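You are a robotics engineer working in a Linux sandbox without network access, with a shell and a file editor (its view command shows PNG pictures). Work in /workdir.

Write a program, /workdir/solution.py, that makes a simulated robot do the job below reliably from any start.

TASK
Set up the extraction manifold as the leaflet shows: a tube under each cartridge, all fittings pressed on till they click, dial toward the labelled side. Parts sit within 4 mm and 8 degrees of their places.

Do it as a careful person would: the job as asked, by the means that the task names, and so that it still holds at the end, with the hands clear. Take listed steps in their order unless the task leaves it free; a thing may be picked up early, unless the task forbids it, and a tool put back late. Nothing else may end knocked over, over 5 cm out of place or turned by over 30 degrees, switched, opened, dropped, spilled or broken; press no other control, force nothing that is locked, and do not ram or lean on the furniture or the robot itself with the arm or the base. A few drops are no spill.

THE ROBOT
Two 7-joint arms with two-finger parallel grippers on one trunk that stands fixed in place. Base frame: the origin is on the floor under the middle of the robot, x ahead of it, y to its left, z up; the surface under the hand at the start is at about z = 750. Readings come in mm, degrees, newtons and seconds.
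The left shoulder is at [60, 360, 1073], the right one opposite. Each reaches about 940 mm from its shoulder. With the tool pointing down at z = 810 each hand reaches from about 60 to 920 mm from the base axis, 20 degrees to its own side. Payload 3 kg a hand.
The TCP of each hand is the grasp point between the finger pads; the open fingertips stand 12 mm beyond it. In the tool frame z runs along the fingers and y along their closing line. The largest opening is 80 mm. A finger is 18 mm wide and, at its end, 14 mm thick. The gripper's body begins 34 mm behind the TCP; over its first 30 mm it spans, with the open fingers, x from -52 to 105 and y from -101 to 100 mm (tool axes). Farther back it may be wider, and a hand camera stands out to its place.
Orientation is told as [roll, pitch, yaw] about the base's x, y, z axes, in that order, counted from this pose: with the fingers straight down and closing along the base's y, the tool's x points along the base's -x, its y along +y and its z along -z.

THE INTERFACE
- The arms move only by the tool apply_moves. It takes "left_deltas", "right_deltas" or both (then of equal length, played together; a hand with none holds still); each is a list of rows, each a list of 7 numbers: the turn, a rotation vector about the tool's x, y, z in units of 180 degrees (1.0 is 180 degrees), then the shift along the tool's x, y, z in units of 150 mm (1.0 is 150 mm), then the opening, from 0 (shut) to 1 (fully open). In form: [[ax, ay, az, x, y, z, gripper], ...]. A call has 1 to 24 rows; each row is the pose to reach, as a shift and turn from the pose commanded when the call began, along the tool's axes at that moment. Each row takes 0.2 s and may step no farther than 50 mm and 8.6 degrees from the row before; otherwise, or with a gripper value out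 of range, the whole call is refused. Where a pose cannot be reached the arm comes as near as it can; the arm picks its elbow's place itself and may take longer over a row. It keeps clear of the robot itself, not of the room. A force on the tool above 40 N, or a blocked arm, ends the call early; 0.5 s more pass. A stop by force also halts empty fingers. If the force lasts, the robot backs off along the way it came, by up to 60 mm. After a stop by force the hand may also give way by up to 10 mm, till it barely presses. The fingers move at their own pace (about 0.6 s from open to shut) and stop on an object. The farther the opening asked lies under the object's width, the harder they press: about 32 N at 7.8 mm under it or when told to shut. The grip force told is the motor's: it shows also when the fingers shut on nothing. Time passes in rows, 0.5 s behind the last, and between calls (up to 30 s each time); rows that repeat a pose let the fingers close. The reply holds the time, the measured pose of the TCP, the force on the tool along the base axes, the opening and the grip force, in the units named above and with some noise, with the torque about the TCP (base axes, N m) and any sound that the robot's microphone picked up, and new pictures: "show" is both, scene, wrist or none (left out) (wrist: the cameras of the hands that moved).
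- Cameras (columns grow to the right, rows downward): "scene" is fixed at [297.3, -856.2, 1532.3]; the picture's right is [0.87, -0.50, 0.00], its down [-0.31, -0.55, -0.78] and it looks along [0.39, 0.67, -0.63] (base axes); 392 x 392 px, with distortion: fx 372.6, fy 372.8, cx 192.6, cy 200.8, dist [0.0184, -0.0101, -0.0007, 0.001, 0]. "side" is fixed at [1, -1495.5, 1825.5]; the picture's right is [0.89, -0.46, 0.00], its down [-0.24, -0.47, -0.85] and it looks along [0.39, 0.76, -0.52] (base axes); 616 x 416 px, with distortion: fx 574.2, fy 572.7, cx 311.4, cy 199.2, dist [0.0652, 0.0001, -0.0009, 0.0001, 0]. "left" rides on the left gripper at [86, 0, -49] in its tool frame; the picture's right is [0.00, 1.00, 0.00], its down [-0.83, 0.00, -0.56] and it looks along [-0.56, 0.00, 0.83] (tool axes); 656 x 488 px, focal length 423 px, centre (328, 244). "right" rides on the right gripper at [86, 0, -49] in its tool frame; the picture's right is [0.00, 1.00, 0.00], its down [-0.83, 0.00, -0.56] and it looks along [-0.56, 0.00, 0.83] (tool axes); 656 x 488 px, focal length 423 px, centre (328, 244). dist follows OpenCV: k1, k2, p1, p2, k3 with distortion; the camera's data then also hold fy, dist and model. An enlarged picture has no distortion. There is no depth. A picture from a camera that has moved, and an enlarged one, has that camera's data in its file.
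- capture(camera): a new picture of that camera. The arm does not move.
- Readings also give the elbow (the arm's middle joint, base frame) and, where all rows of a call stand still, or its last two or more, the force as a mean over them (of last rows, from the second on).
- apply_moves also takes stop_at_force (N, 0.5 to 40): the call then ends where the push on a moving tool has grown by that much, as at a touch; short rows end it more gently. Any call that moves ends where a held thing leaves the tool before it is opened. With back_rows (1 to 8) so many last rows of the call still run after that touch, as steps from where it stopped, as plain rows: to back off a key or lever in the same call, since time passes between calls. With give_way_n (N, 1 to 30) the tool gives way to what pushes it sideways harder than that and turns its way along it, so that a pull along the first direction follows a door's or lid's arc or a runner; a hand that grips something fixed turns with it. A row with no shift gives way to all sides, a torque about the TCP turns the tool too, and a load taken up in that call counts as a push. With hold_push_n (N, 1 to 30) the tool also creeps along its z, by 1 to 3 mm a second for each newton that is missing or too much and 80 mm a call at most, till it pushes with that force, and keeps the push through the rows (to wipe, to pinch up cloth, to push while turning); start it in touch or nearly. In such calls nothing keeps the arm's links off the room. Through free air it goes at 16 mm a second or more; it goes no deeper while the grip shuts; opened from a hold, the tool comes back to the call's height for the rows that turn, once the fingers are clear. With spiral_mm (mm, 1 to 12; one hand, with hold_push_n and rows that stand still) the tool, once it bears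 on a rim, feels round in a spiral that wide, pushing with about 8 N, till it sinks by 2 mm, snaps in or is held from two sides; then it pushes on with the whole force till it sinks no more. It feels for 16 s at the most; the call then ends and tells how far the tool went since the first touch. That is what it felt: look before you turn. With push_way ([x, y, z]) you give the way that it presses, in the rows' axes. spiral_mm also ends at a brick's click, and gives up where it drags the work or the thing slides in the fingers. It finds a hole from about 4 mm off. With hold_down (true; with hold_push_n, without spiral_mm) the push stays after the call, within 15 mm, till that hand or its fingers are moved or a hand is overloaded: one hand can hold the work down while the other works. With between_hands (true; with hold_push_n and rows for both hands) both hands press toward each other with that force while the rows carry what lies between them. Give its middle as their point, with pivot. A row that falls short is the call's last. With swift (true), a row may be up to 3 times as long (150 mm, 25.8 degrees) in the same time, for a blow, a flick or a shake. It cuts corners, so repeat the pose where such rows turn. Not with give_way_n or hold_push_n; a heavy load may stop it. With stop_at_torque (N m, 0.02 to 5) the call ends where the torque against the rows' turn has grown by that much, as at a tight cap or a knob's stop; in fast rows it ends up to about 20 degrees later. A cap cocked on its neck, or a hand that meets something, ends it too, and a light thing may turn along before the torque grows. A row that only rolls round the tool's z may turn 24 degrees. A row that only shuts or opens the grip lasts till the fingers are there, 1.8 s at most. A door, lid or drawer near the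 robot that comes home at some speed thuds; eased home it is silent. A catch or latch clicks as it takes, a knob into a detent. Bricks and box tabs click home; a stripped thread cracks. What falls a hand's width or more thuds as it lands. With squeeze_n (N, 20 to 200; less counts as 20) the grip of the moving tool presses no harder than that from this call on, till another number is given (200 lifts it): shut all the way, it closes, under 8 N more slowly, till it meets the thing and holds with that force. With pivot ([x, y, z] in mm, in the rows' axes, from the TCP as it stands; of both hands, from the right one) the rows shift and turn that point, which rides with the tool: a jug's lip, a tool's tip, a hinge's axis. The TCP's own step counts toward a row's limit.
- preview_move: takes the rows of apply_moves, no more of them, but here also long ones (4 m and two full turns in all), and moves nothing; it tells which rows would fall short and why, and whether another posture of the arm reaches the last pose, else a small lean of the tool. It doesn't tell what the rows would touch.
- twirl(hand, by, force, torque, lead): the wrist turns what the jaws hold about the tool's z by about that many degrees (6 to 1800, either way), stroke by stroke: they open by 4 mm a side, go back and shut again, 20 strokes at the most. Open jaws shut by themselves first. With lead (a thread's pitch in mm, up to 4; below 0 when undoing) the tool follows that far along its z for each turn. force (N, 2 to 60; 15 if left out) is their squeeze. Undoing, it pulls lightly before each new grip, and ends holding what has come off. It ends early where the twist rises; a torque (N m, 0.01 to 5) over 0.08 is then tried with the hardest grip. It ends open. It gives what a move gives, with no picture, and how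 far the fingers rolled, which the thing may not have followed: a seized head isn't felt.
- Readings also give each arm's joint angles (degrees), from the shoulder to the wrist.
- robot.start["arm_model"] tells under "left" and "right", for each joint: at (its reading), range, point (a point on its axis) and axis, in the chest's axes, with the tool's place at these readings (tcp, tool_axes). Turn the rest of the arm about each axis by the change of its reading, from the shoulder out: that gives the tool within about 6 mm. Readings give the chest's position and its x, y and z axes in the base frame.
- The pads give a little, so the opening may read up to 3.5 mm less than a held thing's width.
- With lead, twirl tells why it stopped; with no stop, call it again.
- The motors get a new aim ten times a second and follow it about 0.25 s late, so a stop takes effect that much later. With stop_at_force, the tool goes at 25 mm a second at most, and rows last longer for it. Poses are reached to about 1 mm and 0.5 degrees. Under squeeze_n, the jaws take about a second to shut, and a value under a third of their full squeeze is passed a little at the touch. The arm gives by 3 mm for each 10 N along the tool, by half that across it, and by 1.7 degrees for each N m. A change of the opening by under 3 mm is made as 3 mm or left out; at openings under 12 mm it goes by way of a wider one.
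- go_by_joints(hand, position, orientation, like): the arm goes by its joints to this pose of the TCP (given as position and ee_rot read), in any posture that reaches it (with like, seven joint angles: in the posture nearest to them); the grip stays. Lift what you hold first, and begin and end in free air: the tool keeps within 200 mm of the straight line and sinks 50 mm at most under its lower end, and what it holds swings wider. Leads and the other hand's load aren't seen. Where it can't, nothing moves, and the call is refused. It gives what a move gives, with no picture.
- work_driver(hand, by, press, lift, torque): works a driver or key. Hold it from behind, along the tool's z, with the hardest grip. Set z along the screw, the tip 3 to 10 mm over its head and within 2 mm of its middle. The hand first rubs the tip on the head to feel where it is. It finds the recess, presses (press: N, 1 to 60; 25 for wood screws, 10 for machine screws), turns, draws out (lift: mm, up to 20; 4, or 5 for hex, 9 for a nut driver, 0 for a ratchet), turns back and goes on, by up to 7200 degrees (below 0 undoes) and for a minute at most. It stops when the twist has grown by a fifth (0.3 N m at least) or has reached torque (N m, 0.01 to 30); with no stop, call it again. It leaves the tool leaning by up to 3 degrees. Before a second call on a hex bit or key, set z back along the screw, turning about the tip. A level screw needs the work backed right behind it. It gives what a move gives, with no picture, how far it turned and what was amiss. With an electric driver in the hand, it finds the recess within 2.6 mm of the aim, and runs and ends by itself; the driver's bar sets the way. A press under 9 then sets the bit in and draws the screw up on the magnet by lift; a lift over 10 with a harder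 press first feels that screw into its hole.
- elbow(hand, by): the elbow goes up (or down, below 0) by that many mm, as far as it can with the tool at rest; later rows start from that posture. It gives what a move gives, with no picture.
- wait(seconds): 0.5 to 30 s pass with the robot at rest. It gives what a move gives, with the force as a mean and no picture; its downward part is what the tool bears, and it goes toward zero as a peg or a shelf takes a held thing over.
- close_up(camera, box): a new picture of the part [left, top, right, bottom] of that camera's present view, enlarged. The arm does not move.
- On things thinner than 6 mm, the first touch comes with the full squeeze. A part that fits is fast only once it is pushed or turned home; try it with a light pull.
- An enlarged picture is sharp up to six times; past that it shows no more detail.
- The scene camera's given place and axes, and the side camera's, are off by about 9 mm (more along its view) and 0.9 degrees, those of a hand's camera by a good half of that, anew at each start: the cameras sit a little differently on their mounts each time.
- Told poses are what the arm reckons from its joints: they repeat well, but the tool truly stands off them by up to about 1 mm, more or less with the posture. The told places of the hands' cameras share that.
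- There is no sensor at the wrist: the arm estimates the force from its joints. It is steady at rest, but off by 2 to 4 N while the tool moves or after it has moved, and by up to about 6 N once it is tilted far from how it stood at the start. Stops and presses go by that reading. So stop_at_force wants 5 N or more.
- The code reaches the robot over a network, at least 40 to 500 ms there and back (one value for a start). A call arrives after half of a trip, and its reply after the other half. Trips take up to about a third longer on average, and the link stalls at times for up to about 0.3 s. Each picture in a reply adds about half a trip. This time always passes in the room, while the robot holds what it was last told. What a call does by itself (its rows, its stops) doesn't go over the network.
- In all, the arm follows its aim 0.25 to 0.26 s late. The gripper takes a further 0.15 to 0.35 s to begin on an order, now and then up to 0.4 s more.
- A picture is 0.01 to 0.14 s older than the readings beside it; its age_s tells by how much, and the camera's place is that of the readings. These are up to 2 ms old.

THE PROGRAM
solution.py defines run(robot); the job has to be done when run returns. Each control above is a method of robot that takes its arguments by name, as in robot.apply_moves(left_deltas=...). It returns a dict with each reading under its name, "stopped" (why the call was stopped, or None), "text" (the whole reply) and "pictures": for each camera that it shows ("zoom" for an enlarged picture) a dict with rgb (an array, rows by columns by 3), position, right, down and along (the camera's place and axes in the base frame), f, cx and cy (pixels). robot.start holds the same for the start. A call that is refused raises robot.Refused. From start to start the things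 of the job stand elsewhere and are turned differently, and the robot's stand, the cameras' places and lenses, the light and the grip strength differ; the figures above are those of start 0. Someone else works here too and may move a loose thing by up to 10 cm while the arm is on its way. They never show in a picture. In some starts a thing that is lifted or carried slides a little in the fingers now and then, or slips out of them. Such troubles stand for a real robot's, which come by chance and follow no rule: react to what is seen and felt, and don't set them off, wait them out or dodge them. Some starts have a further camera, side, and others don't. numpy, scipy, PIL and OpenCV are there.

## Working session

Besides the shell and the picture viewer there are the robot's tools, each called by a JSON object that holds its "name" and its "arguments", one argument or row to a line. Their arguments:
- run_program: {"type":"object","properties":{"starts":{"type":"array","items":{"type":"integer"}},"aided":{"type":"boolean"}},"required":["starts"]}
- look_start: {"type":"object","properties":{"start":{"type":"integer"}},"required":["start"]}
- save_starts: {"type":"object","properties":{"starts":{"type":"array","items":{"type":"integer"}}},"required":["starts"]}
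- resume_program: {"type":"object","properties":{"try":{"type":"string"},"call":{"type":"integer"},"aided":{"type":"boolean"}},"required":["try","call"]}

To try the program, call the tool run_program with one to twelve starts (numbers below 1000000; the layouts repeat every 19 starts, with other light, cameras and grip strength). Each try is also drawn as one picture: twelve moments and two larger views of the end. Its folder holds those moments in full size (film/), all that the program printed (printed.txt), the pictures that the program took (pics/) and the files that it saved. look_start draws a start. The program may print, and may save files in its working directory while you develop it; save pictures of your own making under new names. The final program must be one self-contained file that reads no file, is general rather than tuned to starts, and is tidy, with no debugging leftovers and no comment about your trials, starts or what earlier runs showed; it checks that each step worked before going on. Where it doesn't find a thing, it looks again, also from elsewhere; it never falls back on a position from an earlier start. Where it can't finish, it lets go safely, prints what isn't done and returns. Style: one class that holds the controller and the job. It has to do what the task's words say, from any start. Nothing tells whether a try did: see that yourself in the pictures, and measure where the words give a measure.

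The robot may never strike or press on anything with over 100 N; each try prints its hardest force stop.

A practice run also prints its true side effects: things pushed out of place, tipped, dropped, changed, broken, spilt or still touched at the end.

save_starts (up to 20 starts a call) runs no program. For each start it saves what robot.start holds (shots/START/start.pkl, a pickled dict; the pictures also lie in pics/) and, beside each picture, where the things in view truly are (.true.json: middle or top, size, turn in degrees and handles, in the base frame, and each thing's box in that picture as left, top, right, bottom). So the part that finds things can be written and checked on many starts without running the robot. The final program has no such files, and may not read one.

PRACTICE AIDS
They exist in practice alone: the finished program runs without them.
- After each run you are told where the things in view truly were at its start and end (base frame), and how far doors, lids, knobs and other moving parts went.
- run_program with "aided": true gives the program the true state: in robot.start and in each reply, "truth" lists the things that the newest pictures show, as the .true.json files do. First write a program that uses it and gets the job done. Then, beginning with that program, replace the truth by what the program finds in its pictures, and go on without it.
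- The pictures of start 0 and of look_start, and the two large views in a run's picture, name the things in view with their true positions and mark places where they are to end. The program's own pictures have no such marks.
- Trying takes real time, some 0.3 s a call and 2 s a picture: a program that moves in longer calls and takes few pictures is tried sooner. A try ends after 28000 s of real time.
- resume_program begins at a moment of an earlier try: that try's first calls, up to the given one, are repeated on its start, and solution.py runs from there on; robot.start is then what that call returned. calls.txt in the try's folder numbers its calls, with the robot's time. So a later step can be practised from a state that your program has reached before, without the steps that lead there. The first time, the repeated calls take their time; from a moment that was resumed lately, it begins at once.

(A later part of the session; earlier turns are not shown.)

```bash
cd /workdir && cat src/g_work.py; cat dev/x_hook.py; cat mk.sh lg.sh vv.py; cat dev/off.py
```

```text
    # ---- handling

    def close_look(self, hand, name, more=()):
        return self.look(hand, np.vstack([skin(moved(self.pose(name), SHAPES[kind_of(name)]), 50), *more]))

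    def check_tank(self, hand):
        """Only the label and the barb tell where the glass is, and they show best from the front."""
        self.travel(hand, self.pose('tank') @ looking((-190, 70, 190), (-47, 45, 20), 0))
        if not self.refit('tank', [self.close_look(hand, 'tank')], UPRIGHT):
            raise RuntimeError('the tank is not where it was')

    def check_at_rest(self, hand, name):
        """Looks closely where a thing stands or lies."""
        kind, pose = kind_of(name), self.pose(name)
        if upright(pose):
            seen = self.refit(name, [self.close_look(hand, name)], SEATED if kind in NEEDED else UPRIGHT)
            if not seen and self.base(name) == 'tank':
                self.travel(hand, looking(pose[:3, 3] + (-130, 0, 190), pose[:3, 3]))
                self.find_stack([self.look(hand)])
                seen = self.refit(name, [self.close_look(hand, name)], SEATED if kind in NEEDED else UPRIGHT)
        else:
            poses = twins(kind, pose)
            view = self.close_look(hand, name, [carry(each, [(0, 0, 0), (0, 0, GRIP[kind][3])]) for each in poses])
            pose, score = best_fit(kind, poses, [view], self.shapes([name]), LOOSE * [1, 1, 0.2, 0.5, 0.5, 1], (6, 4, 2, 1.2, 1.2))
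            self.note(name, pose)
            seen = score >= SEEN
        if not seen:
            self.forget(name)
            raise RuntimeError(f'the {kind} is not where it should be')

    def check_in_jaws(self, hand, name, view):
        """Looks how a thing sits in the jaws; it may have slid or turned between the pads."""
        kind, tool, others = kind_of(name), self.pose(hand), self.shapes([name])
        pose, score = fit(kind, self.pose(name), [view], others, IN_JAWS, axes=tool)
        if score < FIRM:
            slid = [tool @ frame(x, 0, z, pitch=pitch) @ self.things[name][1]
                    for x in (-6, 0, 6) for z in (-3, 3, 9) for pitch in range(-45, 46, 15)]
            other, better = best_fit(kind, slid, [view], others, SLID, (5, 3, 2, 1.2), tool)
            if better > score + 0.1:
                pose, score = other, better
        if score < SEEN:
            raise RuntimeError(f'the {kind} is not seen in the jaws')
        self.note(name, pose, hand)

    def take(self, move):
        """Takes hold of the thing; tells False, with nothing touched, if it lies otherwise than was thought."""
        name, hand, way = move.name, move.hand, move.grip
        if hand != self.working:
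            self.park(self.working)
        self.working, self.opening[hand] = hand, way.opening
        if 'tank' in (name, move.host):
            self.check_tank(hand)
        planned = self.pose(name) @ way.take
        self.attempt = planned
        self.travel(hand, planned @ frame(z=-60))
        if name != 'tank':
            self.check_at_rest(hand, name)
        tool = self.pose(name) @ way.take
        if np.any(np.greater(gap(tool, planned), (4, 8))):
            return False
        tool = frame(*tool[:2, 3], planned[2, 3], untwist(tool @ inv(planned))[5]) @ frame(*-planned[:3, 3]) @ planned
        if self.move(hand, tool @ frame(z=-25), 20) or self.move(hand, tool, 8, stop_at_force=10):
            self.move(hand, tool @ frame(z=-60))
            raise RuntimeError(f'the hand met something on its way to the {kind_of(name)}')
        off = untwist(inv(self.pose(hand)) @ self.pose(name) @ way.take)
        if not -4 < self.set_jaws(hand, 0) - way.width < 2.5:
            self.set_jaws(hand, way.opening)
            self.move(hand, tool @ frame(z=-60))
            raise RuntimeError(f'the {kind_of(name)} was missed')
        self.things[name], self.taken_at = (hand, twist(off * [1, 0, 1, 0, 1, 0]) @ inv(way.held)), tool
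        return True

    def holding(self, move, seat, height):
        """The tool pose that holds the thing so high over its seat."""
        return raised(seat, height) @ inv(self.things[move.name][1])

    def aim(self, move):
        """Brings the thing just over the mouth, looking from two heights; gives its seat, or None if the thing has slid."""
        name, hand, host = move.name, move.hand, move.host
        seat, views = self.pose(host) @ move.seat, []
        mouth = frame(*raised(seat, move.depth)[:3, 3])
        self.attempt = self.holding(move, seat, 0)
        for height in (45 if move.depth and host == 'rack' else 18, 4) if move.depth else (18,):
            if views:
                self.move(hand, self.holding(move, seat, move.depth + height), 15)
            else:
                self.travel(hand, self.holding(move, seat, move.depth + height), move.lift)
            views.append(self.close_look(hand, name, [carry(mouth, list(itertools.product((-15, 15), (-35, 35), [0])))]))
            self.check_in_jaws(hand, name, views[-1])
            if np.any(np.greater(gap(inv(self.things[name][1]), move.grip.held), (4, 5))):
                return None
            views[-1].hand += moved(self.pose(name), SHAPES[kind_of(name)])
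            if move.depth and host not in ('tank', 'carrier'):
                pose, score = fit(kind_of(host), self.pose(host), views, self.shapes([name, host]), NEAR_MOUTH, axes=mouth)
                if score >= SEEN:
                    seat = pose @ move.seat
                elif host != 'rack':
                    raise RuntimeError(f'the {kind_of(host)} is not where it was')
        if move.depth and host != 'rack':
            self.shift(host, frame(*(seat - self.pose(host) @ move.seat)[:2, 3]) @ self.pose(host))
        return seat

    def ease(self, hand):
        """Takes back the push that the arm, like a spring, still holds."""
        if self.state[hand + '_ft_force'][2] > 4:
            self.move(hand, raised(self.pose(hand), 0.3 * self.state[hand + '_ft_force'][2]))

    def insert(self, move, seat):
        """Lowers the thing into its seat; if it bears on the rim, it feels round for the way in. Tells if it is in."""
        def is_in():
            return self.pose(name)[2, 3] - seat[2, 3] < max(move.depth - 3, 3)

        name, hand = move.name, move.hand
        self.move(hand, self.holding(move, seat, -2), 8, stop_at_force=8)
        if not is_in() and move.depth:
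            self.play({hand: [self.pose(hand)] * 4}, hold_push_n=8, spiral_mm=4, push_way=(-self.pose(hand)[2, :3]).tolist())
            self.ease(hand)
            if is_in():
                self.move(hand, raised(self.pose(hand), seat[2, 3] - 2 - self.pose(name)[2, 3]), 8, stop_at_force=8)
        return is_in()

    def press(self, move, seat):
        """Pushes a fitting straight home, harder at a second go. Tells if it has clicked."""
        for force in (24, 34):
            self.play({move.hand: [self.holding(move, seat, height) for height in np.linspace(move.depth + 2, -18, 24)]},
                      stop_at_force=force)
            if any(sound in self.state.get('heard', '') for sound in ('snap', 'click')):
                return True
            self.move(move.hand, self.holding(move, seat, move.depth + 2), 8)
        return False

    def let_go(self, hand):
        self.ease(hand)
        self.set_jaws(hand, min(80, round(self.state[hand + '_opening']) + PLAY + 1))
        self.move(hand, raised(self.pose(hand), 45), 20)

    def put(self, move):
        """Brings the held thing to its seat and lets go; tells False, still holding it, if it has slid in the jaws."""
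        name, hand, seat = move.name, move.hand, self.aim(move)
        if seat is None:
            return False
        if not (self.press if move.host != 'rack' and kind_of(name) in FITTINGS else self.insert)(move, seat):
            self.move(hand, self.holding(move, seat, move.depth + 15))
            raise RuntimeError(f'the {kind_of(name)} does not go in')
        self.things[name] = move.host, move.seat
        self.let_go(hand)
        self.check_at_rest(hand, name)
        return True

    def sweep(self, name, move):
        """Pushes a lying thing along the bench with the held stick, and looks where it has got to."""
        hand, seat = move.hand, self.aim(move)
        if seat is None:
            return
        begin, there = self.holding(move, seat, 0), self.pose(name)[:3, 3] + move.way / 2
        self.spent.append(begin)
        if not self.move(hand, begin, 8, stop_at_force=6):
            self.move(hand, frame(*move.way) @ begin, 8, stop_at_force=6)
            self.move(hand, frame(*unit(move.way) * -4) @ self.pose(hand))
        self.move(hand, raised(self.pose(hand), 45), 20)
        self.forget(name)
        self.travel(hand, looking(there + (-90, 0, 270), there))
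        self.find_lying([self.look(hand)])
        if name not in self.things:
            raise RuntimeError(f'the {kind_of(name)} is out of sight')

    def draw(self, move):
        """Slides the tank along the bench, its front wall lifted a little."""
        hand, start = move.hand, self.pose(move.hand)
        goal = frame(*(self.pose('rack') @ move.seat - self.pose('tank'))[:2, 3]) @ start
        self.play({hand: [raised(start, 3), *glide(raised(start, 3), raised(goal, 3), 4, 6), goal]})
        self.note('tank', frame(*(self.pose(hand) - start)[:2, 3]) @ inv(self.pose(hand) @ inv(start)) @ self.pose('tank'))
        self.drawn = True
        self.let_go(hand)

    # ---- the whole job

    def survey(self):
        self.opening = dict.fromkeys(HANDS, 80)
        views = self.overview()
        for hand in () if self.surveys else HANDS:
            self.mount[hand] = camera_mount(views[hand])
        self.surveys += 1
        self.find_all([view for pair in zip(*views.values()) for view in pair])
        self.park('left' if self.working == 'right' else 'right')

    def set_down(self, hand, name):
        """Sets a thing down by feel, however it sits in the jaws: a big one where it was taken, a small one in the open."""
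        tool, solids = self.taken_at, self.obstacles()
        if kind_of(name) in NEEDED:
            spots = [self.pose('rack') @ frame(-85, y, 14) @ DOWN for y in range(-300, 300, 20)]
            costs = [-room_around(spot, np.array([[0, 0, -60, 0]]), solids, 70) / 10 for spot in spots]
            tool = spots[next(self.feasible(hand, np.array(spots), np.array(costs), 30, solids, 100), [15])[0]]
        self.travel(hand, raised(tool, 110), 15)
        self.move(hand, tool, 8, stop_at_force=6)
        self.forget(name)
        self.let_go(hand)

    def free_hand(self):
        """Puts away what the hand holds, in the rack if that can be done."""
        hand = self.working
        for name in self.held_by(hand):
            if self.set_jaws(hand, 0) < 5:
                self.forget(name)
                continue
            move, self.in_trouble = None if self.in_trouble == name else self.to_rack(name, self.pose(name), None), name
            if not (move and self.put(move)):
                self.set_down(hand, name)
        self.in_trouble = None
        if self.surveys:
            self.travel(hand, PARKING[hand], 30)

    def do(self, step):
        """Makes moves until a step is done."""
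        for _ in range(MOST_MOVES):
            kind, host, seat, depth = STEPS[step]
            move = self.plan((kind, self.placed.get(host, host), seat, depth))
            if (self.held_by(move.hand) or self.take(move)) and move.act(move) and move.host != 'rack':
                self.placed[step] = move.name
                return
        raise RuntimeError(f'no way was found to bring a {kind} to its place')

    def build(self):
        """Goes through the steps. After a setback it frees the hand and looks the bench over again."""
        setbacks = collections.Counter()
        while len(self.placed) < len(STEPS):
            try:
                self.free_hand()
                self.survey()
                while len(self.placed) < len(STEPS):
                    self.do(min(set(range(len(STEPS))) - set(self.placed)))
            except (RuntimeError, self.robot.Refused) as trouble:
                self.report(trouble)
                self.spent += [] if self.attempt is None else [self.attempt]
                self.attempt = None
                setbacks[len(self.placed)] += 1
                if setbacks[len(self.placed)] > MOST_SETBACKS:
                    return

    def report(self, trouble):
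        print(f'Setback: {trouble}.')

    def finish(self):
        """Leaves the hands empty and clear, and tells what isn't done."""
        for _ in range(3):
            try:
                self.free_hand()
                break
            except (RuntimeError, self.robot.Refused) as trouble:
                self.report(trouble)
        left = collections.Counter(kind for step, (kind, *_) in enumerate(STEPS) if step not in self.placed)
        print('Not in place: ' + ', '.join(f'{number} x {kind}' for kind, number in left.items()) if left else 'The manifold is set up.')


def run(robot):
    job = ManifoldJob(robot)
    job.build()
    job.finish()

# ================= development hook
import sys, pickle, base64, zlib, time, traceback
from PIL import Image
np.set_printoptions(suppress=True, precision=1, linewidth=200)
DEV = SimpleNamespace(calls=0, pics=0, job=None, move=0, quiet=False, skip=False, troubles=0, most=5)
_print = print
def print(*a):
    _print(*a, file=open('log.txt', 'a'))
    if str(a[0]).startswith(('DONE', 'FAILED', 'TROUBLE')): _print(*a)
def _tl(T):
    y, p, r = Rotation.from_matrix((T @ DOWN)[:3, :3]).as_euler('ZYX', degrees=True)
    return '%.0f/%.0f' % (y, p) + ('r%.0f' % r if abs(r) > 3 else '')
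class Spy:
    def __init__(self, robot):
        self.robot, self.start, self.Refused = robot, robot.start, robot.Refused
    def __getattr__(self, what):
        def call(**kw):
            DEV.calls += 1
            r = getattr(self.robot, what)(**kw)
            if what in ('capture', 'close_up', 'preview_move'): return r
            hand = kw.get('hand') or ('left' if 'left_deltas' in kw else 'right')
            opts = {k: v for k, v in kw.items() if 'deltas' not in k and k not in ('hand', 'position', 'orientation', 'like')}
            extra = {k: v for k, v in r.items() if not k.startswith(('left', 'right', 'chest', 'stopped')) and k not in ('pictures', 'text', 'time_s', 'stopped', 'truth')}
            print('   #%d t%.0f %s %s n%d %s p%s F%s o%.1f g%.0f %s %s' % (DEV.calls, r['time_s'], hand[0], what[:5], len(kw.get(hand + '_deltas', ())), opts or '', np.array(r[hand + '_position']),
                  np.array(r[hand + '_ft_force']), r[hand + '_opening'], r[hand + '_grip_force'], (r['stopped'] or '').replace('the force on the tool changed by as much as was asked', 'FORCE').replace('; the commanded pose is now the measured one', '')[:150], extra or ''))
            if 'hold_push_n' in kw or 'click' in r['text'] or 'thud' in r['text']: print('TEXT', repr([l for l in r['text'].split('\n') if not l.startswith(('left', 'right', 'chest', 'time_s'))]))
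            return r
        return call
_fit = fit
def fit(kind, pose, views, others, slack, reaches=(4, 2, 1.2, 1.2), axes=None):
    p, sc = _fit(kind, pose, views, others, slack, reaches, axes)
    if hasattr(views[-1], 'fits') and not DEV.quiet:
        views = views[-1:]
        views[0].fits.append(dict(kind=kind, before=pose, pose=p, score=sc, others=others, slack=slack, reaches=reaches, axes=axes))
        print('  fit v%d %s %.2f d%s r%s' % (views[0].number, kind, sc, p[:3, 3] - pose[:3, 3], untwist(p @ inv(pose))[3:]))
        pickle.dump({k: v for k, v in vars(views[0]).items() if k not in ('image', 'rgb')}, open('v%03d.pkl' % views[0].number, 'wb'))
    return p, sc
_best_fit = best_fit
def best_fit(kind, poses, *how):
    if len(poses) <= 4: return _best_fit(kind, poses, *how)
    DEV.quiet = True
    res = [fit(kind, pose, *how) for pose in poses]
    DEV.quiet = False
    return fit(kind, poses[max(range(len(res)), key=lambda k: res[k][1])], *how)
def report(self, trouble):
    print('TROUBLE step %d call %d' % (len(self.placed), DEV.calls), str(trouble)[:110])
    DEV.troubles += 1
    if DEV.troubles > DEV.most: raise KeyboardInterrupt('too many')
ManifoldJob.report = report
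_survey = ManifoldJob.survey
def survey(self):
    if DEV.skip: return
    _survey(self)
    print('  found', {k: self.count(k) for k in [*NEEDED, *STANDING]})
ManifoldJob.survey = survey
_free = ManifoldJob.free_hand
def free_hand(self):
    if not DEV.skip: _free(self)
ManifoldJob.free_hand = free_hand
_overview = ManifoldJob.overview
def overview(self):
    views = _overview(self)
    if self.surveys:
        pickle.dump(({h: [SimpleNamespace(**{k: x for k, x in vars(v).items() if k != 'image'}) for v in views[h]] for h in HANDS},
                     {k: v for k, v in vars(self).items() if k not in ('robot', 'state')}, {k: v for k, v in self.state.items() if k != 'pictures'}), open('survey%04d.pkl' % DEV.calls, 'wb'))
    return views
ManifoldJob.overview = overview
_look = ManifoldJob.look
def look(self, hand, points=None):
    v = _look(self, hand, points)
    if points is not None:
        v.fits, v.number, v.white, v.tool = [], DEV.calls, self.white[hand], self.pose(hand)
        Image.fromarray(v.rgb).save('v%03d.jpg' % v.number, quality=95, subsampling=0)
    return v
ManifoldJob.look = look
_plan = ManifoldJob.plan
def plan(self, step):
    DEV.skip = False
    st = {k: v for k, v in vars(self).items() if k not in ('robot', 'state')}
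    pickle.dump((DEV.calls, st), open('state%04d.pkl' % DEV.calls, 'wb'))
    m = _plan(self, step)
    print('MOVE call %d t%.0f step %d: %s %s %s>%s to %s %s cost %.1f %s' % (DEV.calls, self.state['time_s'], len(self.placed), m.name, m.hand, _tl(self.pose(m.name) @ m.grip.take),
          _tl(self.pose(m.host) @ m.seat @ m.grip.held), m.host, m.seat[:3, 3], m.cost, m.way if m.way.any() else ''))
    return m
ManifoldJob.plan = plan
def run(robot):
    job = DEV.job = ManifoldJob(Spy(robot)) if not RESUME else ManifoldJob.__new__(ManifoldJob)
    try:
        if RESUME:
            DEV.calls, st = pickle.loads(zlib.decompress(base64.b64decode(RESUME)))
            vars(job).update(st, robot=Spy(robot), state=robot.start)
            DEV.skip = True
        job.build()
        job.finish()
        print('DONE' if len(job.placed) == len(STEPS) else 'FAILED gave up step %d' % len(job.placed), 't%.0f' % job.state['time_s'])
    except BaseException as e:
        print('FAILED step', len(job.placed), repr(e)[:200], '' if isinstance(e, KeyboardInterrupt) else traceback.format_exc().splitlines()[-6:-1])
#!/bin/bash
# mk.sh [state.pkl] : development build
cd /workdir; cat src/*.py dev/${HOOK:-x_hook.py} > solution.py
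python - "$1" <<'P'
import sys,base64,zlib
f=sys.argv[1]
open('/workdir/solution.py','a').write('RESUME = %r\n'%(base64.b64encode(zlib.compress(open(f,'rb').read())).decode() if f else ''))
P
python -m py_compile solution.py
#!/bin/bash
# lg.sh run from to : log lines between two call numbers
awk -v a=$2 -v b=$3 '{ if (match($0,/#[0-9]+/)) n=substr($0,RSTART+1,RLENGTH-1)+0; else if ($1=="MOVE") n=$3+0; if (n>=a && n<=b) print }' /workdir/runs/$1/log.txt | sed -e "s/; the commanded pose now lies on the row's line, as far along as the tool got//; s/{'swift': True}/sw/; s/'stop_at_force': /F/; s/ (right hand)//; s/ (left hand)//; s/, 'push_way': \[[^]]*\]//; s/  */ /g; s/ apply//" | grep -v '^TEXT' | cut -c1-${W:-170}
exec(open('/workdir/dev/off.py').read())
ims=[]
for a in sys.argv[1:]:
    if not a.rstrip('r').isdigit(): run=a; continue
    v=getv(run,int(a.rstrip('r'))); im=np.ascontiguousarray(v.rgb[::-1,::-1]) if a.endswith('r') else over(v)
    cv2.putText(im,run[-7:]+' '+a,(5,18),0,0.6,(255,0,255),2); ims.append(cv2.resize(im,(656,488) if len(sys.argv)<8 else (480,357),interpolation=cv2.INTER_AREA))
sheet(ims,2 if len(ims)<5 else 3)
import pickle,time,sys,glob,json,os,re
from PIL import Image
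import numpy as np
np.set_printoptions(suppress=True,precision=2,linewidth=200)
exec(''.join(open(f).read() for f in sorted(glob.glob('/workdir/src/*.py'))))
def show(p):
    if p is None: return 'None'
    z=p[:3,2]; return '%6.1f %6.1f %6.1f lean %5.1f to %6.1f  x-axis %6.1f/%5.1f'%(*p[:3,3],np.degrees(np.arccos(np.clip(z[2],-1,1))),heading(z),heading(p[:3,0]),np.degrees(np.arcsin(np.clip(p[2,0],-1,1))))
def load(s,recal=False):
    views,st,last,m=pickle.load(open(f'/workdir/dev/sv{s}.pkl','rb'))
    job=ManifoldJob(SimpleNamespace(start=st)); job.state=last
    for h in HANDS:
        job.white[h]=np.median(views[h][0].rgb.reshape(-1,3),0)+1
        for v in views[h]: v.image=balanced(v.rgb,job.white[h])
        if recal: m[h]=camera_mount(views[h])
        job.mount[h]=m[h]
    if recal:
        pickle.dump(({h:[SimpleNamespace(**{k:x for k,x in vars(v).items() if k not in('image','tints','classes')}) for v in views[h]] for h in HANDS},st,last,m),open(f'/workdir/dev/sv{s}.pkl','wb'))
    return job,[v for p in zip(views['left'],views['right']) for v in p]
def draw(job,v,names=None,sc=1):
    im=cv2.resize(v.rgb,None,fx=sc,fy=sc,interpolation=cv2.INTER_CUBIC)
    for n in names or job.things:
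        P,N,ch=outline(kind_of(n),job.pose(n),v,v.hand+job.shapes([n]))
        for u,c in zip(project(v,P),ch): cv2.circle(im,tuple(np.round(((u+.5)*sc-.5)*8).astype(int).tolist()),6,(255,0,255) if c.any() else (255,255,0),-1,cv2.LINE_AA,3)
    return im[::-1,::-1]
def sheet(ims,cols,out='/workdir/v.png'):
    ims=list(ims)
    while len(ims)%cols: ims.append(ims[0]*0)
    Image.fromarray(np.vstack([np.hstack(ims[i:i+cols]) for i in range(0,len(ims),cols)])).save(out)
def truth(s):
    return [t for t in json.load(open(f'/workdir/shots/{s%19}/pics/000_scene.true.json'))['things']]
def detail(kind,pose,v,others,reach=1,size=(490,365),pad=12):
    P,N,ch=outline(kind,pose,v,v.hand+others)
    if not len(P): return np.zeros((size[1],size[0],3),np.uint8)
    sh,cl,px=edge_shifts(v,P,N,ch,reach)
    U=project(v,P); U2=project(v,P+sh[:,None]*N)
    lo,hi=U.min(0)-pad,U.max(0)+pad; sc=min(size[0]/(hi-lo)[0],size[1]/(hi-lo)[1]); o=(lo+hi)/2-np.array(size)/2/sc
    im=cv2.warpAffine(v.rgb,np.array([[sc,0,-o[0]*sc],[0,sc,-o[1]*sc]]),size,flags=cv2.INTER_CUBIC)
    for u,u2,c,k in zip(U,U2,cl,ch):
        col=(0,255,0) if c>0.3 else (255,255,0) if c>0.1 else (255,0,0)
        a,b=[tuple(np.round((w-o)*sc*8).astype(int).tolist()) for w in (u,u2)]
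        cv2.line(im,a,b,col,1,cv2.LINE_AA,3); cv2.circle(im,a,12 if k.any() else 6,col,-1,cv2.LINE_AA,3)
    return np.ascontiguousarray(im[::-1,::-1])
KN={'glass manifold tank':('tank',(0,11.5,61)),'white tube carrier':('carrier',(0,0,51)),'white manifold lid':('lid',(0,0,21)),'amber test tube':('tube',(0,0,50)),'blue stopcock':('stopcock',(-4,0,18.5)),'green sorbent cartridge':('cartridge',(0,0,38.2))}
def getv(run,n):
    d=glob.glob(f'/workdir/runs/{run}')[0]
    v=SimpleNamespace(**pickle.load(open(f'{d}/v{n:03d}.pkl','rb'))); v.rgb=np.array(Image.open(f'{d}/v{n:03d}.jpg')); v.image=balanced(v.rgb,v.white); return v
def over(v,fits=None,key='pose'):
    im=v.rgb.copy()
    for f in fits or v.fits:
        P,N,ch=outline(f['kind'],f[key],v,v.hand+f['others'])
        if not len(P): continue
        sh,cl,px=edge_shifts(v,P,N,ch,1.5)
        for u,u2,c,k in zip(project(v,P),project(v,P+sh[:,None]*N),cl,ch):
            col=(0,255,0) if c>0.3 else (255,255,0) if c>0.1 else (255,0,0)
            a,b=[tuple(np.round(w*8).astype(int).tolist()) for w in (u,u2)]
            cv2.line(im,a,b,col,1,cv2.LINE_AA,3); cv2.circle(im,a,10 if k.any() else 5,col,-1,cv2.LINE_AA,3)
    return np.ascontiguousarray(im[::-1,::-1])
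def tl(T):
    y,p,r=Rotation.from_matrix((T@DOWN)[:3,:3]).as_euler('ZYX',degrees=True); return '%.0f/%.0f'%(y,p)+('r%.0f'%r if abs(r)>8 else '')
def mk(s):
    job=ManifoldJob(SimpleNamespace(start=pickle.load(open(f'/workdir/dev/sv{s}.pkl','rb'))[1])); job.things=pickle.load(open(f'/workdir/dev/th{s}.pkl','rb')); return job
def built(s,upto):
    job=mk(s)
    for step in range(upto):
        kind,host,seat,depth=STEPS[step]; host=job.placed.get(host,host)
        n=[n for n in job.things if kind_of(n)==kind and n not in job.placed.values()][0]
        job.things[n]=(host,seat); job.placed[step]=n
    return job
def why(job,name,tool,opening):
    o=[]
    for h in HANDS:
        j,r=postures(job.arms[h],tool[None]); o.append('%s%d'%(h[0],r[0]))
    for gi,g in enumerate(hand_balls(opening)):
        for n in job.things:
            if n==name: continue
            r=room_around(tool,g,stack(moved(job.pose(n),SHAPES[kind_of(n)])),9)
            rb=room_around(tool,g,stack(moved(frame(5000),SHAPES['plug'])),9)
            if r<4 and r<rb: o.append('g%d:%s %.1f'%(gi,n,r))
        if rb<4: o.append('g%d:bench %.1f'%(gi,rb))
    return tl(tool)+' '+' '.join(o)
```

```bash
cd /workdir && ls runs | tail -12; for s in 0 1 4 5 10 12 14; do echo "== $s"; grep -E "TROUBLE|FAILED|DONE" runs/017_start$s/log.txt | cut -c1-150; done; ls runs/017_start4 | head -20
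```

```text
015_start4
015_start5
015_start6
016_start4
017_start0
017_start1
017_start10
017_start12
017_start14
017_start4
017_start5
017_start7
== 0
TROUBLE step 0 call 33 the stopcock is not where it should be
TROUBLE step 10 call 428 the right arm was stopped on its way: stopped in row 23 (right hand): the held thing left the tool; the comman
TROUBLE step 11 call 491 no stopcock is to be seen
TROUBLE step 11 call 505 no stopcock is to be seen
TROUBLE step 11 call 521 no stopcock is to be seen
TROUBLE step 11 call 539 no stopcock is to be seen
FAILED step 11 KeyboardInterrupt('too many') 
== 1
TROUBLE step 7 call 205 no stopcock can be reached
TROUBLE step 10 call 350 the stopcock does not go in
TROUBLE step 10 call 374 the hand met something on its way to the stopcock
TROUBLE step 11 call 461 the stopcock is not where it should be
TROUBLE step 11 call 479 no stopcock is to be seen
TROUBLE step 12 call 542 the plug does not go in
FAILED step 12 KeyboardInterrupt('too many') 
== 4
TROUBLE step 10 call 252 the hand met something on its way to the stopcock
TROUBLE step 10 call 292 the stopcock is not where it should be
TROUBLE step 10 call 317 the hand met something on its way to the stopcock
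TROUBLE step 10 call 388 the right arm was stopped on its way: stopped in row 6 (right hand): the force on the tool passed its limit at
TROUBLE step 10 call 391 the right arm was stopped on its way: stopped (right hand): the held thing left the tool; the commanded pose i
FAILED gave up step 10 t754
== 5
TROUBLE step 10 call 274 the stopcock is not where it should be
TROUBLE step 10 call 294 the stopcock is not where it should be
TROUBLE step 11 call 355 no stopcock is to be seen
TROUBLE step 11 call 392 the stopcock was missed
TROUBLE step 11 call 406 no stopcock is to be seen
TROUBLE step 11 call 424 no stopcock is to be seen
FAILED step 11 KeyboardInterrupt('too many') 
== 10
TROUBLE step 0 call 20 the stopcock is not where it should be
TROUBLE step 0 call 107 the cartridge is out of sight
TROUBLE step 0 call 194 no carrier is to be seen
TROUBLE step 0 call 224 the right arm was stopped on its way: stopped in row 5 (right hand): the held thing left the tool; the command
TROUBLE step 0 call 266 the carrier is not where it should be
FAILED gave up step 0 t477
== 12
TROUBLE step 0 call 36 the hand met something on its way to the stopcock
TROUBLE step 0 call 62 the hand met something on its way to the stopcock
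TROUBLE step 0 call 90 the hand met something on its way to the stopcock
TROUBLE step 0 call 118 the hand met something on its way to the stopcock
TROUBLE step 0 call 146 the hand met something on its way to the stopcock
FAILED gave up step 0 t287
== 14
TROUBLE step 0 call 37 the stopcock is not where it should be
TROUBLE step 0 call 101 the cartridge is out of sight
TROUBLE step 4 call 253 no tube is to be seen
TROUBLE step 4 call 267 no tube is to be seen
TROUBLE step 5 call 318 no tube is to be seen
TROUBLE step 5 call 332 no tube is to be seen
FAILED step 5 KeyboardInterrupt('too many') 
calls.txt
film
film.png
log.txt
pics
printed.txt
solution.py
state0016.pkl
state0027.pkl
state0035.pkl
state0053.pkl
state0068.pkl
state0081.pkl
state0094.pkl
state0107.pkl
state0120.pkl
state0135.pkl
state0157.pkl
state0166.pkl
state0168.pkl
```

```bash
cd /workdir && ./lg.sh 017_start4 240 256; echo ...; ./lg.sh 017_start4 305 320; echo ...;  ./lg.sh 017_start4 365 395
```

```text
 #240 t440 l n19 sw p[ 566.1 -189.1 948. ] F[-0.1 -1. 0.8] o10.9 g32 
 fit v241 stopcock 0.77 d[-0.3 -0. -1.3] r[-0.1 0.1 -1. ]
 fit v241 lid 0.82 d[ 0.6 -1.6 0.2] r[-0. -0. 0.]
 #242 t441 l n2 p[ 567.6 -189.9 933.1] F[1. 0.1 0.1] o10.9 g31 
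 fit v243 stopcock 0.79 d[ 0.3 -0.4 1.1] r[-0.5 -0.3 -0.4]
 fit v243 lid 0.77 d[ 0.7 -1.6 0.3] r[-0. -0. 0.1]
 #244 t447 l n24 {F24} p[ 567.1 -191.5 921.2] F[1. 0.2 0.9] o10.9 g30 stopped in row 23: FORCE {'heard': 'snap'}
 #245 t449 l n1 p[ 566.7 -190.5 921.2] F[ 0.8 -0.5 0.3] o21.8 g0 
 #246 t450 l n4 p[ 566.8 -190.8 966.1] F[-0.4 0.1 -0.4] o21.8 g0 
 fit v247 stopcock 0.76 d[-1. 0.1 0. ] r[ 0.1 -0.1 1.7]
MOVE call 247 t450 step 10: stopcock 4 left -72/-0>-102/-0 to rack [-75.5 -23.1 6. ] cost 2.5 
 #248 t456 l n12 sw p[418.1 -86.6 822.6] F[ 0.3 -0.3 0.1] o21.8 g0 
 fit v249 stopcock 0.80 d[-0.4 -0.2 0.1] r[ 0.2 -0.1 -0.2]
 fit v249 stopcock 0.71 d[-0.4 -0.3 0.1] r[ 0.2 0. -0.2]
 fit v249 stopcock 0.57 d[-0.6 -0.3 -0.1] r[ 0.3 0.1 -0.3]
 fit v249 stopcock 0.60 d[-0.5 -0.2 -0.1] r[ 0.2 0. -0.1]
 #250 t458 l n3 p[419. -86.5 788.3] F[0.8 0. 0.4] o21.8 g0 
 #251 t461 l n5 {F10} p[419. -86.3 766.6] F[-0.9 0.5 1.2] o21.8 g0 stopped in row 5: FORCE 
 #252 t462 l n3 p[417.7 -85.7 821.7] F[ 0.2 -0.2 -1.3] o21.8 g0 
TROUBLE step 10 call 252 the hand met something on its way to the stopcock
 #253 t467 l n18 sw p[ 329. 479.3 1099.7] F[0.3 0.5 0. ] o21.8 g0 
 #254 t469 l n6 sw p[ 457.8 182.8 1130.1] F[ 0.3 -0.2 0.6] o80.0 g0 
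...
 #305 t575 l n5 sw p[ 521.9 -27.6 1085.8] F[0.8 0.5 0.1] o79.7 g0 
 #308 t585 r n2 sw p[ 500.9 -563.9 1093.3] F[ 0.1 0.2 -1.7] o80.0 g0 
 #309 t588 r go_by n0 p[ 329.8 -519.8 1099.4] F[-1.2 -1.8 -2.4] o80.0 g0 
 #310 t589 r n1 p[ 330.1 -519.7 1100.7] F[-1.6 -1.5 -2.7] o80.0 g0 
 found {'tube': 5, 'cartridge': 2, 'stopcock': 4, 'plug': 1, 'gauge': 0, 'rack': 1, 'tank': 1, 'lid': 1, 'carrier': 1}
MOVE call 310 t589 step 10: stopcock 4 left -76/-0>-106/0 to rack [-73.8 -23.5 6. ] cost 2.1 
 #311 t592 l n2 sw p[ 509.5 -17.4 1085. ] F[1.5 0.1 0.2] o22.4 g0 
 #312 t597 l go_by n0 p[384.6 11.5 822.7] F[ 0.2 -0.4 0.2] o22.4 g0 
 #313 t598 l n1 p[384.6 11.2 822.7] F[ 0.9 -0.3 0.2] o22.4 g0 
 fit v314 stopcock 0.78 d[0.1 0.8 0.2] r[ 0.5 0.1 -0.2]
 fit v314 stopcock 0.70 d[0.1 0.8 0.2] r[ 0.5 0.1 -0.2]
 fit v314 stopcock 0.59 d[-0.1 0.8 -0.1] r[ 0.2 0. -0.3]
 fit v314 stopcock 0.60 d[-0.1 0.8 -0.1] r[ 0.2 0.1 -0.1]
 #315 t600 l n3 p[383.9 11.5 787.9] F[ 1.1 -0.2 0.2] o22.4 g0 
 #316 t602 l n5 {F10} p[384.5 12.3 767. ] F[0.8 0.1 2.3] o22.7 g0 stopped in row 5: FORCE 
 #317 t604 l n3 p[383.4 11.6 822.8] F[ 0.6 0.4 -0.8] o22.4 g0 
TROUBLE step 10 call 317 the hand met something on its way to the stopcock
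 #318 t608 l n16 sw p[ 326.9 479.3 1100.6] F[0.9 0. 0. ] o22.4 g0 
 #319 t610 l n6 sw p[ 460.3 151. 1111.9] F[ 0. -0.5 -0.4] o80.0 g0 
...
 #365 t698 r n2 sw p[459.3 12.4 836. ] F[-0.9 -0.3 -2.7] o21.8 g0 
 #366 t702 r go_by n0 p[458.6 24.7 853. ] F[ 0.9 0. -2.1] o21.8 g0 
 #367 t704 r n1 p[458.6 24.8 853. ] F[ 1.4 -0.5 -2. ] o21.8 g0 
 fit v368 stopcock 0.65 d[ 0.5 -2.4 0. ] r[ -0.4 0.3 -13.8]
MOVE call 368 t704 step 10: stopcock 5 right 33/0>90/0 to lid [ 0. -25. 20.] cost 0.2 
 #369 t706 r n6 sw p[459.3 23.3 853.2] F[ 0.3 -1. -2.2] o21.8 g0 
 fit v370 stopcock 0.64 d[ 0.1 -0.3 0.1] r[-0.1 0.1 -2.6]
 #371 t708 r n3 p[459.2 21.6 817.2] F[-0.6 -1.4 -1.5] o21.8 g0 
 #372 t710 r n5 {F10} p[458.9 22.2 793.5] F[-0.5 -1.5 -1.7] o21.8 g0 
 #373 t712 r n1 p[458.9 22.2 793.6] F[-0.4 -1.6 -1.5] o11.2 g31 
 #374 t716 r n18 sw p[ 566.6 -240.7 946.5] F[-0.2 -1.3 -1.8] o11.2 g31 
 fit v375 stopcock 0.35 d[0.1 0.5 0.4] r[ 0.7 -0.1 0. ]
 fit v375 stopcock 0.42 d[-0.3 10. -3.3] r[16.6 -0.2 -5.7]
 fit v375 lid 0.80 d[-0. 1.1 0.2] r[ 0. -0. -0.]
 #376 t719 r n2 p[ 565.3 -238.6 934.2] F[ 0. -0.5 -1.1] o11.2 g31 
 fit v377 stopcock 0.36 d[ 0.3 -0.1 -0. ] r[-0.2 -0.2 -0.3]
 fit v377 stopcock 0.49 d[ 0.2 8.3 -0.5] r[ 1.8 -0.2 1.3]
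MOVE call 377 t719 step 10: stopcock 5 right 90/0>88/32 to lid [ 0. -25. 20.] cost 0.1 
 #378 t723 r n10 sw p[ 566.6 -238.9 951.2] F[-0.4 -3.1 0.1] o11.2 g31 
 fit v379 stopcock 0.31 d[-0.6 -1.8 0.1] r[-2.4 0.8 1. ]
 fit v379 stopcock 0.47 d[-0.3 8.3 -4.2] r[14.8 -2.4 -3.3]
MOVE call 379 t723 step 10: stopcock 5 right 89/32>93/2 to lid [ 0. -25. 20.] cost 0.1 
 #380 t727 r n8 sw p[ 565.8 -237.8 946.1] F[ 0.5 -1.8 -2.6] o11.2 g31 
 fit v381 stopcock 0.32 d[ 0.2 0.2 -0.2] r[ 0.3 -0.1 0.1]
 fit v381 stopcock 0.43 d[-0.6 0.4 -0.4] r[0.9 0.2 2.5]
MOVE call 381 t727 step 10: stopcock 5 right 93/2>89/33 to lid [ 0. -25. 20.] cost 0.1 
 #382 t731 r n8 sw p[ 566.3 -233.8 940.7] F[ 0. -2. 0.] o11.2 g31 
 fit v383 stopcock 0.37 d[0.1 0.3 0. ] r[ 0.5 -0.3 -0.5]
 fit v383 stopcock 0.50 d[ 0.2 3.3 -0. ] r[ 3.3 -0.3 -0.2]
 fit v383 lid 0.58 d[0. 0.4 0.2] r[ 0. -0. -0.]
 #384 t734 r n2 p[ 565.7 -233.3 929.7] F[ 0.3 -2.1 -0.4] o11.2 g31 
 fit v385 stopcock 0.35 d[ 0.2 -0.3 1.3] r[-1.8 -1.1 -1.6]
 fit v385 stopcock 0.48 d[ 0.2 -1.2 0.7] r[ 4.6 -0.2 -0.3]
MOVE call 385 t734 step 10: stopcock 5 right 90/36>91/-4r-18 to rack [-80.5 -22.6 6. ] cost 1.8 
 #386 t738 r n3 sw p[ 565.3 -232.6 954.7] F[ 0.5 -2.9 -0.1] o11.2 g31 
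 #387 t741 r go_by n0 p[379.4 -70.2 955.5] F[ 1.3 -2.2 -2. ] o11.2 g31 
 #388 t743 r n6 p[380.1 -72.1 785.8] F[ 2. -2.6 -1.6] o10.9 g31 stopped in row 6: the force on the tool passed its limit at 40 N (the readings are from after the stop) {'
TROUBLE step 10 call 388 the right arm was stopped on its way: stopped in row 6: the force on the tool passed its limit at
 #389 t744 r n1 p[380.2 -72. 785.8] F[ 1.6 -3.1 -0.6] o10.9 g31 {'stops so far': '1, the hardest at 40 N'}
 #390 t746 r n3 sw p[380.2 -71.7 800. ] F[ 0.5 -1.7 -1.9] o10.9 g31 {'stops so far': '1, the hardest at 40 N'}
 #391 t748 r go_by n0 p[393.4 190.2 852.8] F[ 1. -1.8 -0.8] o0.0 g24 stopped: the held thing left the tool {'stops so far': '1, the hardest at 40 N'}
TROUBLE step 10 call 391 the right arm was stopped on its way: stopped: the held thing left the tool; the commanded pose i
 #392 t750 r n1 p[393.7 189.3 852.4] F[ 0.4 -1.5 -0.9] o0.0 g25 {'stops so far': '1, the hardest at 40 N'}
 #393 t754 r n20 sw p[ 327.8 -520.5 1098.2] F[ 1.7 -0.7 -0.6] o0.0 g24 {'stops so far': '1, the hardest at 40 N'}
Not in place: 2 x stopcock, 1 x plug, 5 x cartridge, 1 x gauge
FAILED gave up step 10 t754
```

```bash
cd /workdir && export OMP_NUM_THREADS=1 OPENBLAS_NUM_THREADS=1; python vv.py 017_start4 249 314 368 375 377 381; ./lg.sh 017_start4 0 364 | grep -E "MOVE|found|TROUBLE|spiral"
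```

```text
 found {'tube': 5, 'cartridge': 5, 'stopcock': 5, 'plug': 1, 'gauge': 1, 'rack': 1, 'tank': 1, 'lid': 1, 'carrier': 1}
MOVE call 16 t32 step 0: stopcock 2 left -15/-20>135/-20 to rack [ -64.2 -119.1 6. ] cost 4.7 
MOVE call 27 t55 step 0: stopcock 2 left 135/-20>105/-30 to rack [ -58.5 -128.8 6. ] cost 3.1 
MOVE call 35 t68 step 0: carrier right -3/0>0/0 to tank [0. 0. 8.] cost 0.4 
MOVE call 53 t106 step 1: tube 1 right 75/0>90/0 to carrier [ 0. 81. 4.] cost 0.8 
MOVE call 68 t130 step 2: tube 2 right 90/0>90/0 to carrier [ 0. 53. 4.] cost 0.8 
MOVE call 81 t152 step 3: tube 3 right 90/-0>90/0 to carrier [ 0. 25. 4.] cost 0.8 
MOVE call 94 t175 step 4: tube 4 right 90/-0>90/0 to carrier [ 0. -25. 4.] cost 0.8 
MOVE call 107 t198 step 5: tube 5 right 90/-0>90/0 to carrier [ 0. -53. 4.] cost 0.8 
MOVE call 120 t222 step 6: lid right -3/-0>0/-0 to tank [ 0. 0. 113.] cost 0.2 
MOVE call 135 t248 step 7: stopcock 2 left -163/50>-2/-40 to rack [0. 0. 5.] cost 2.0 
MOVE call 157 t283 step 7: stopcock 2 left -13/-0>-120/0 to lid [ 0. 81. 20.] cost 0.2 
MOVE call 166 t302 step 7: stopcock 2 left -120/-1>-115/2 to lid [ 0. 81. 20.] cost 0.1 
MOVE call 168 t306 step 7: stopcock 2 left -114/2>-107/6 to lid [ 0. 81. 20.] cost 0.0 
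MOVE call 172 t312 step 7: stopcock 2 left -109/6>-105/-0 to lid [ 0. 81. 20.] cost 0.0 
MOVE call 180 t329 step 8: stopcock 3 right 102/50>2/-41 to rack [0. 0. 5.] cost 2.2 
MOVE call 198 t362 step 8: stopcock 3 right 0/-0>105/0 to lid [ 0. 53. 20.] cost 0.3 
MOVE call 213 t389 step 9: stopcock 1 left -135/50>2/-41 to rack [0. 0. 5.] cost 2.4 
MOVE call 232 t422 step 9: stopcock 1 left 176/-0>-75/-0 to lid [ 0. 25. 20.] cost 0.3 
MOVE call 247 t450 step 10: stopcock 4 left -72/-0>-102/-0 to rack [-75.5 -23.1 6. ] cost 2.5 
TROUBLE step 10 call 252 the hand met something on its way to the stopcock
 found {'tube': 5, 'cartridge': 5, 'stopcock': 5, 'plug': 1, 'gauge': 1, 'rack': 1, 'tank': 1, 'lid': 1, 'carrier': 1}
MOVE call 266 t490 step 10: stopcock 5 left 108/-0>-102/0 to rack [ -84.8 -111.9 6. ] cost 2.1 
MOVE call 270 t503 step 10: stopcock 5 left 107/-0>-102/-0 to rack [ -84.9 -111.9 6. ] cost 2.6 
MOVE call 277 t518 step 10: stopcock 5 left -103/-1>-134/65 to rack [0. 0. 5.] cost 0.4 
MOVE call 281 t525 step 10: stopcock 5 left -133/65>-134/67 to rack [0. 0. 5.] cost 0.3 
 #287 t552 l n4 {'hold_push_n': 8, 'spiral_mm': 4} p[459.9 -23.8 791.5] F[ 1.7 6.5 10.9] o10.6 g31 {'the left tool went since the first touch': [4.2, 0.2, -4.6]}
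TROUBLE step 10 call 292 the stopcock is not where it should be
 found {'tube': 5, 'cartridge': 2, 'stopcock': 4, 'plug': 1, 'gauge': 0, 'rack': 1, 'tank': 1, 'lid': 1, 'carrier': 1}
MOVE call 310 t589 step 10: stopcock 4 left -76/-0>-106/0 to rack [-73.8 -23.5 6. ] cost 2.1 
TROUBLE step 10 call 317 the hand met something on its way to the stopcock
 found {'tube': 5, 'cartridge': 2, 'stopcock': 5, 'plug': 1, 'gauge': 0, 'rack': 1, 'tank': 1, 'lid': 1, 'carrier': 1}
MOVE call 333 t634 step 10: stopcock 5 left -121/-0>-81/-1 to rack [ -76.4 -112.1 6. ] cost 3.3 
MOVE call 340 t649 step 10: stopcock 5 left -81/-1>-80/-5 to rack [ -77.2 -112.2 6. ] cost 1.8 
MOVE call 346 t659 step 10: stopcock 5 right 92/50>92/-40 to rack [ 0. 42. 5.] cost 1.8 
 #360 t692 r n4 {'hold_push_n': 8, 'spiral_mm': 4} p[458.5 12.3 791. ] F[ 1. 0.4 -1.6] o10.9 g31 stopped in row 4: it sank and bears again, or is held from two sides {'th
MOVE call 364 t696 step 10: stopcock 5 right 47/0>90/0 to lid [ 0. -25. 20.] cost 0.2 
```

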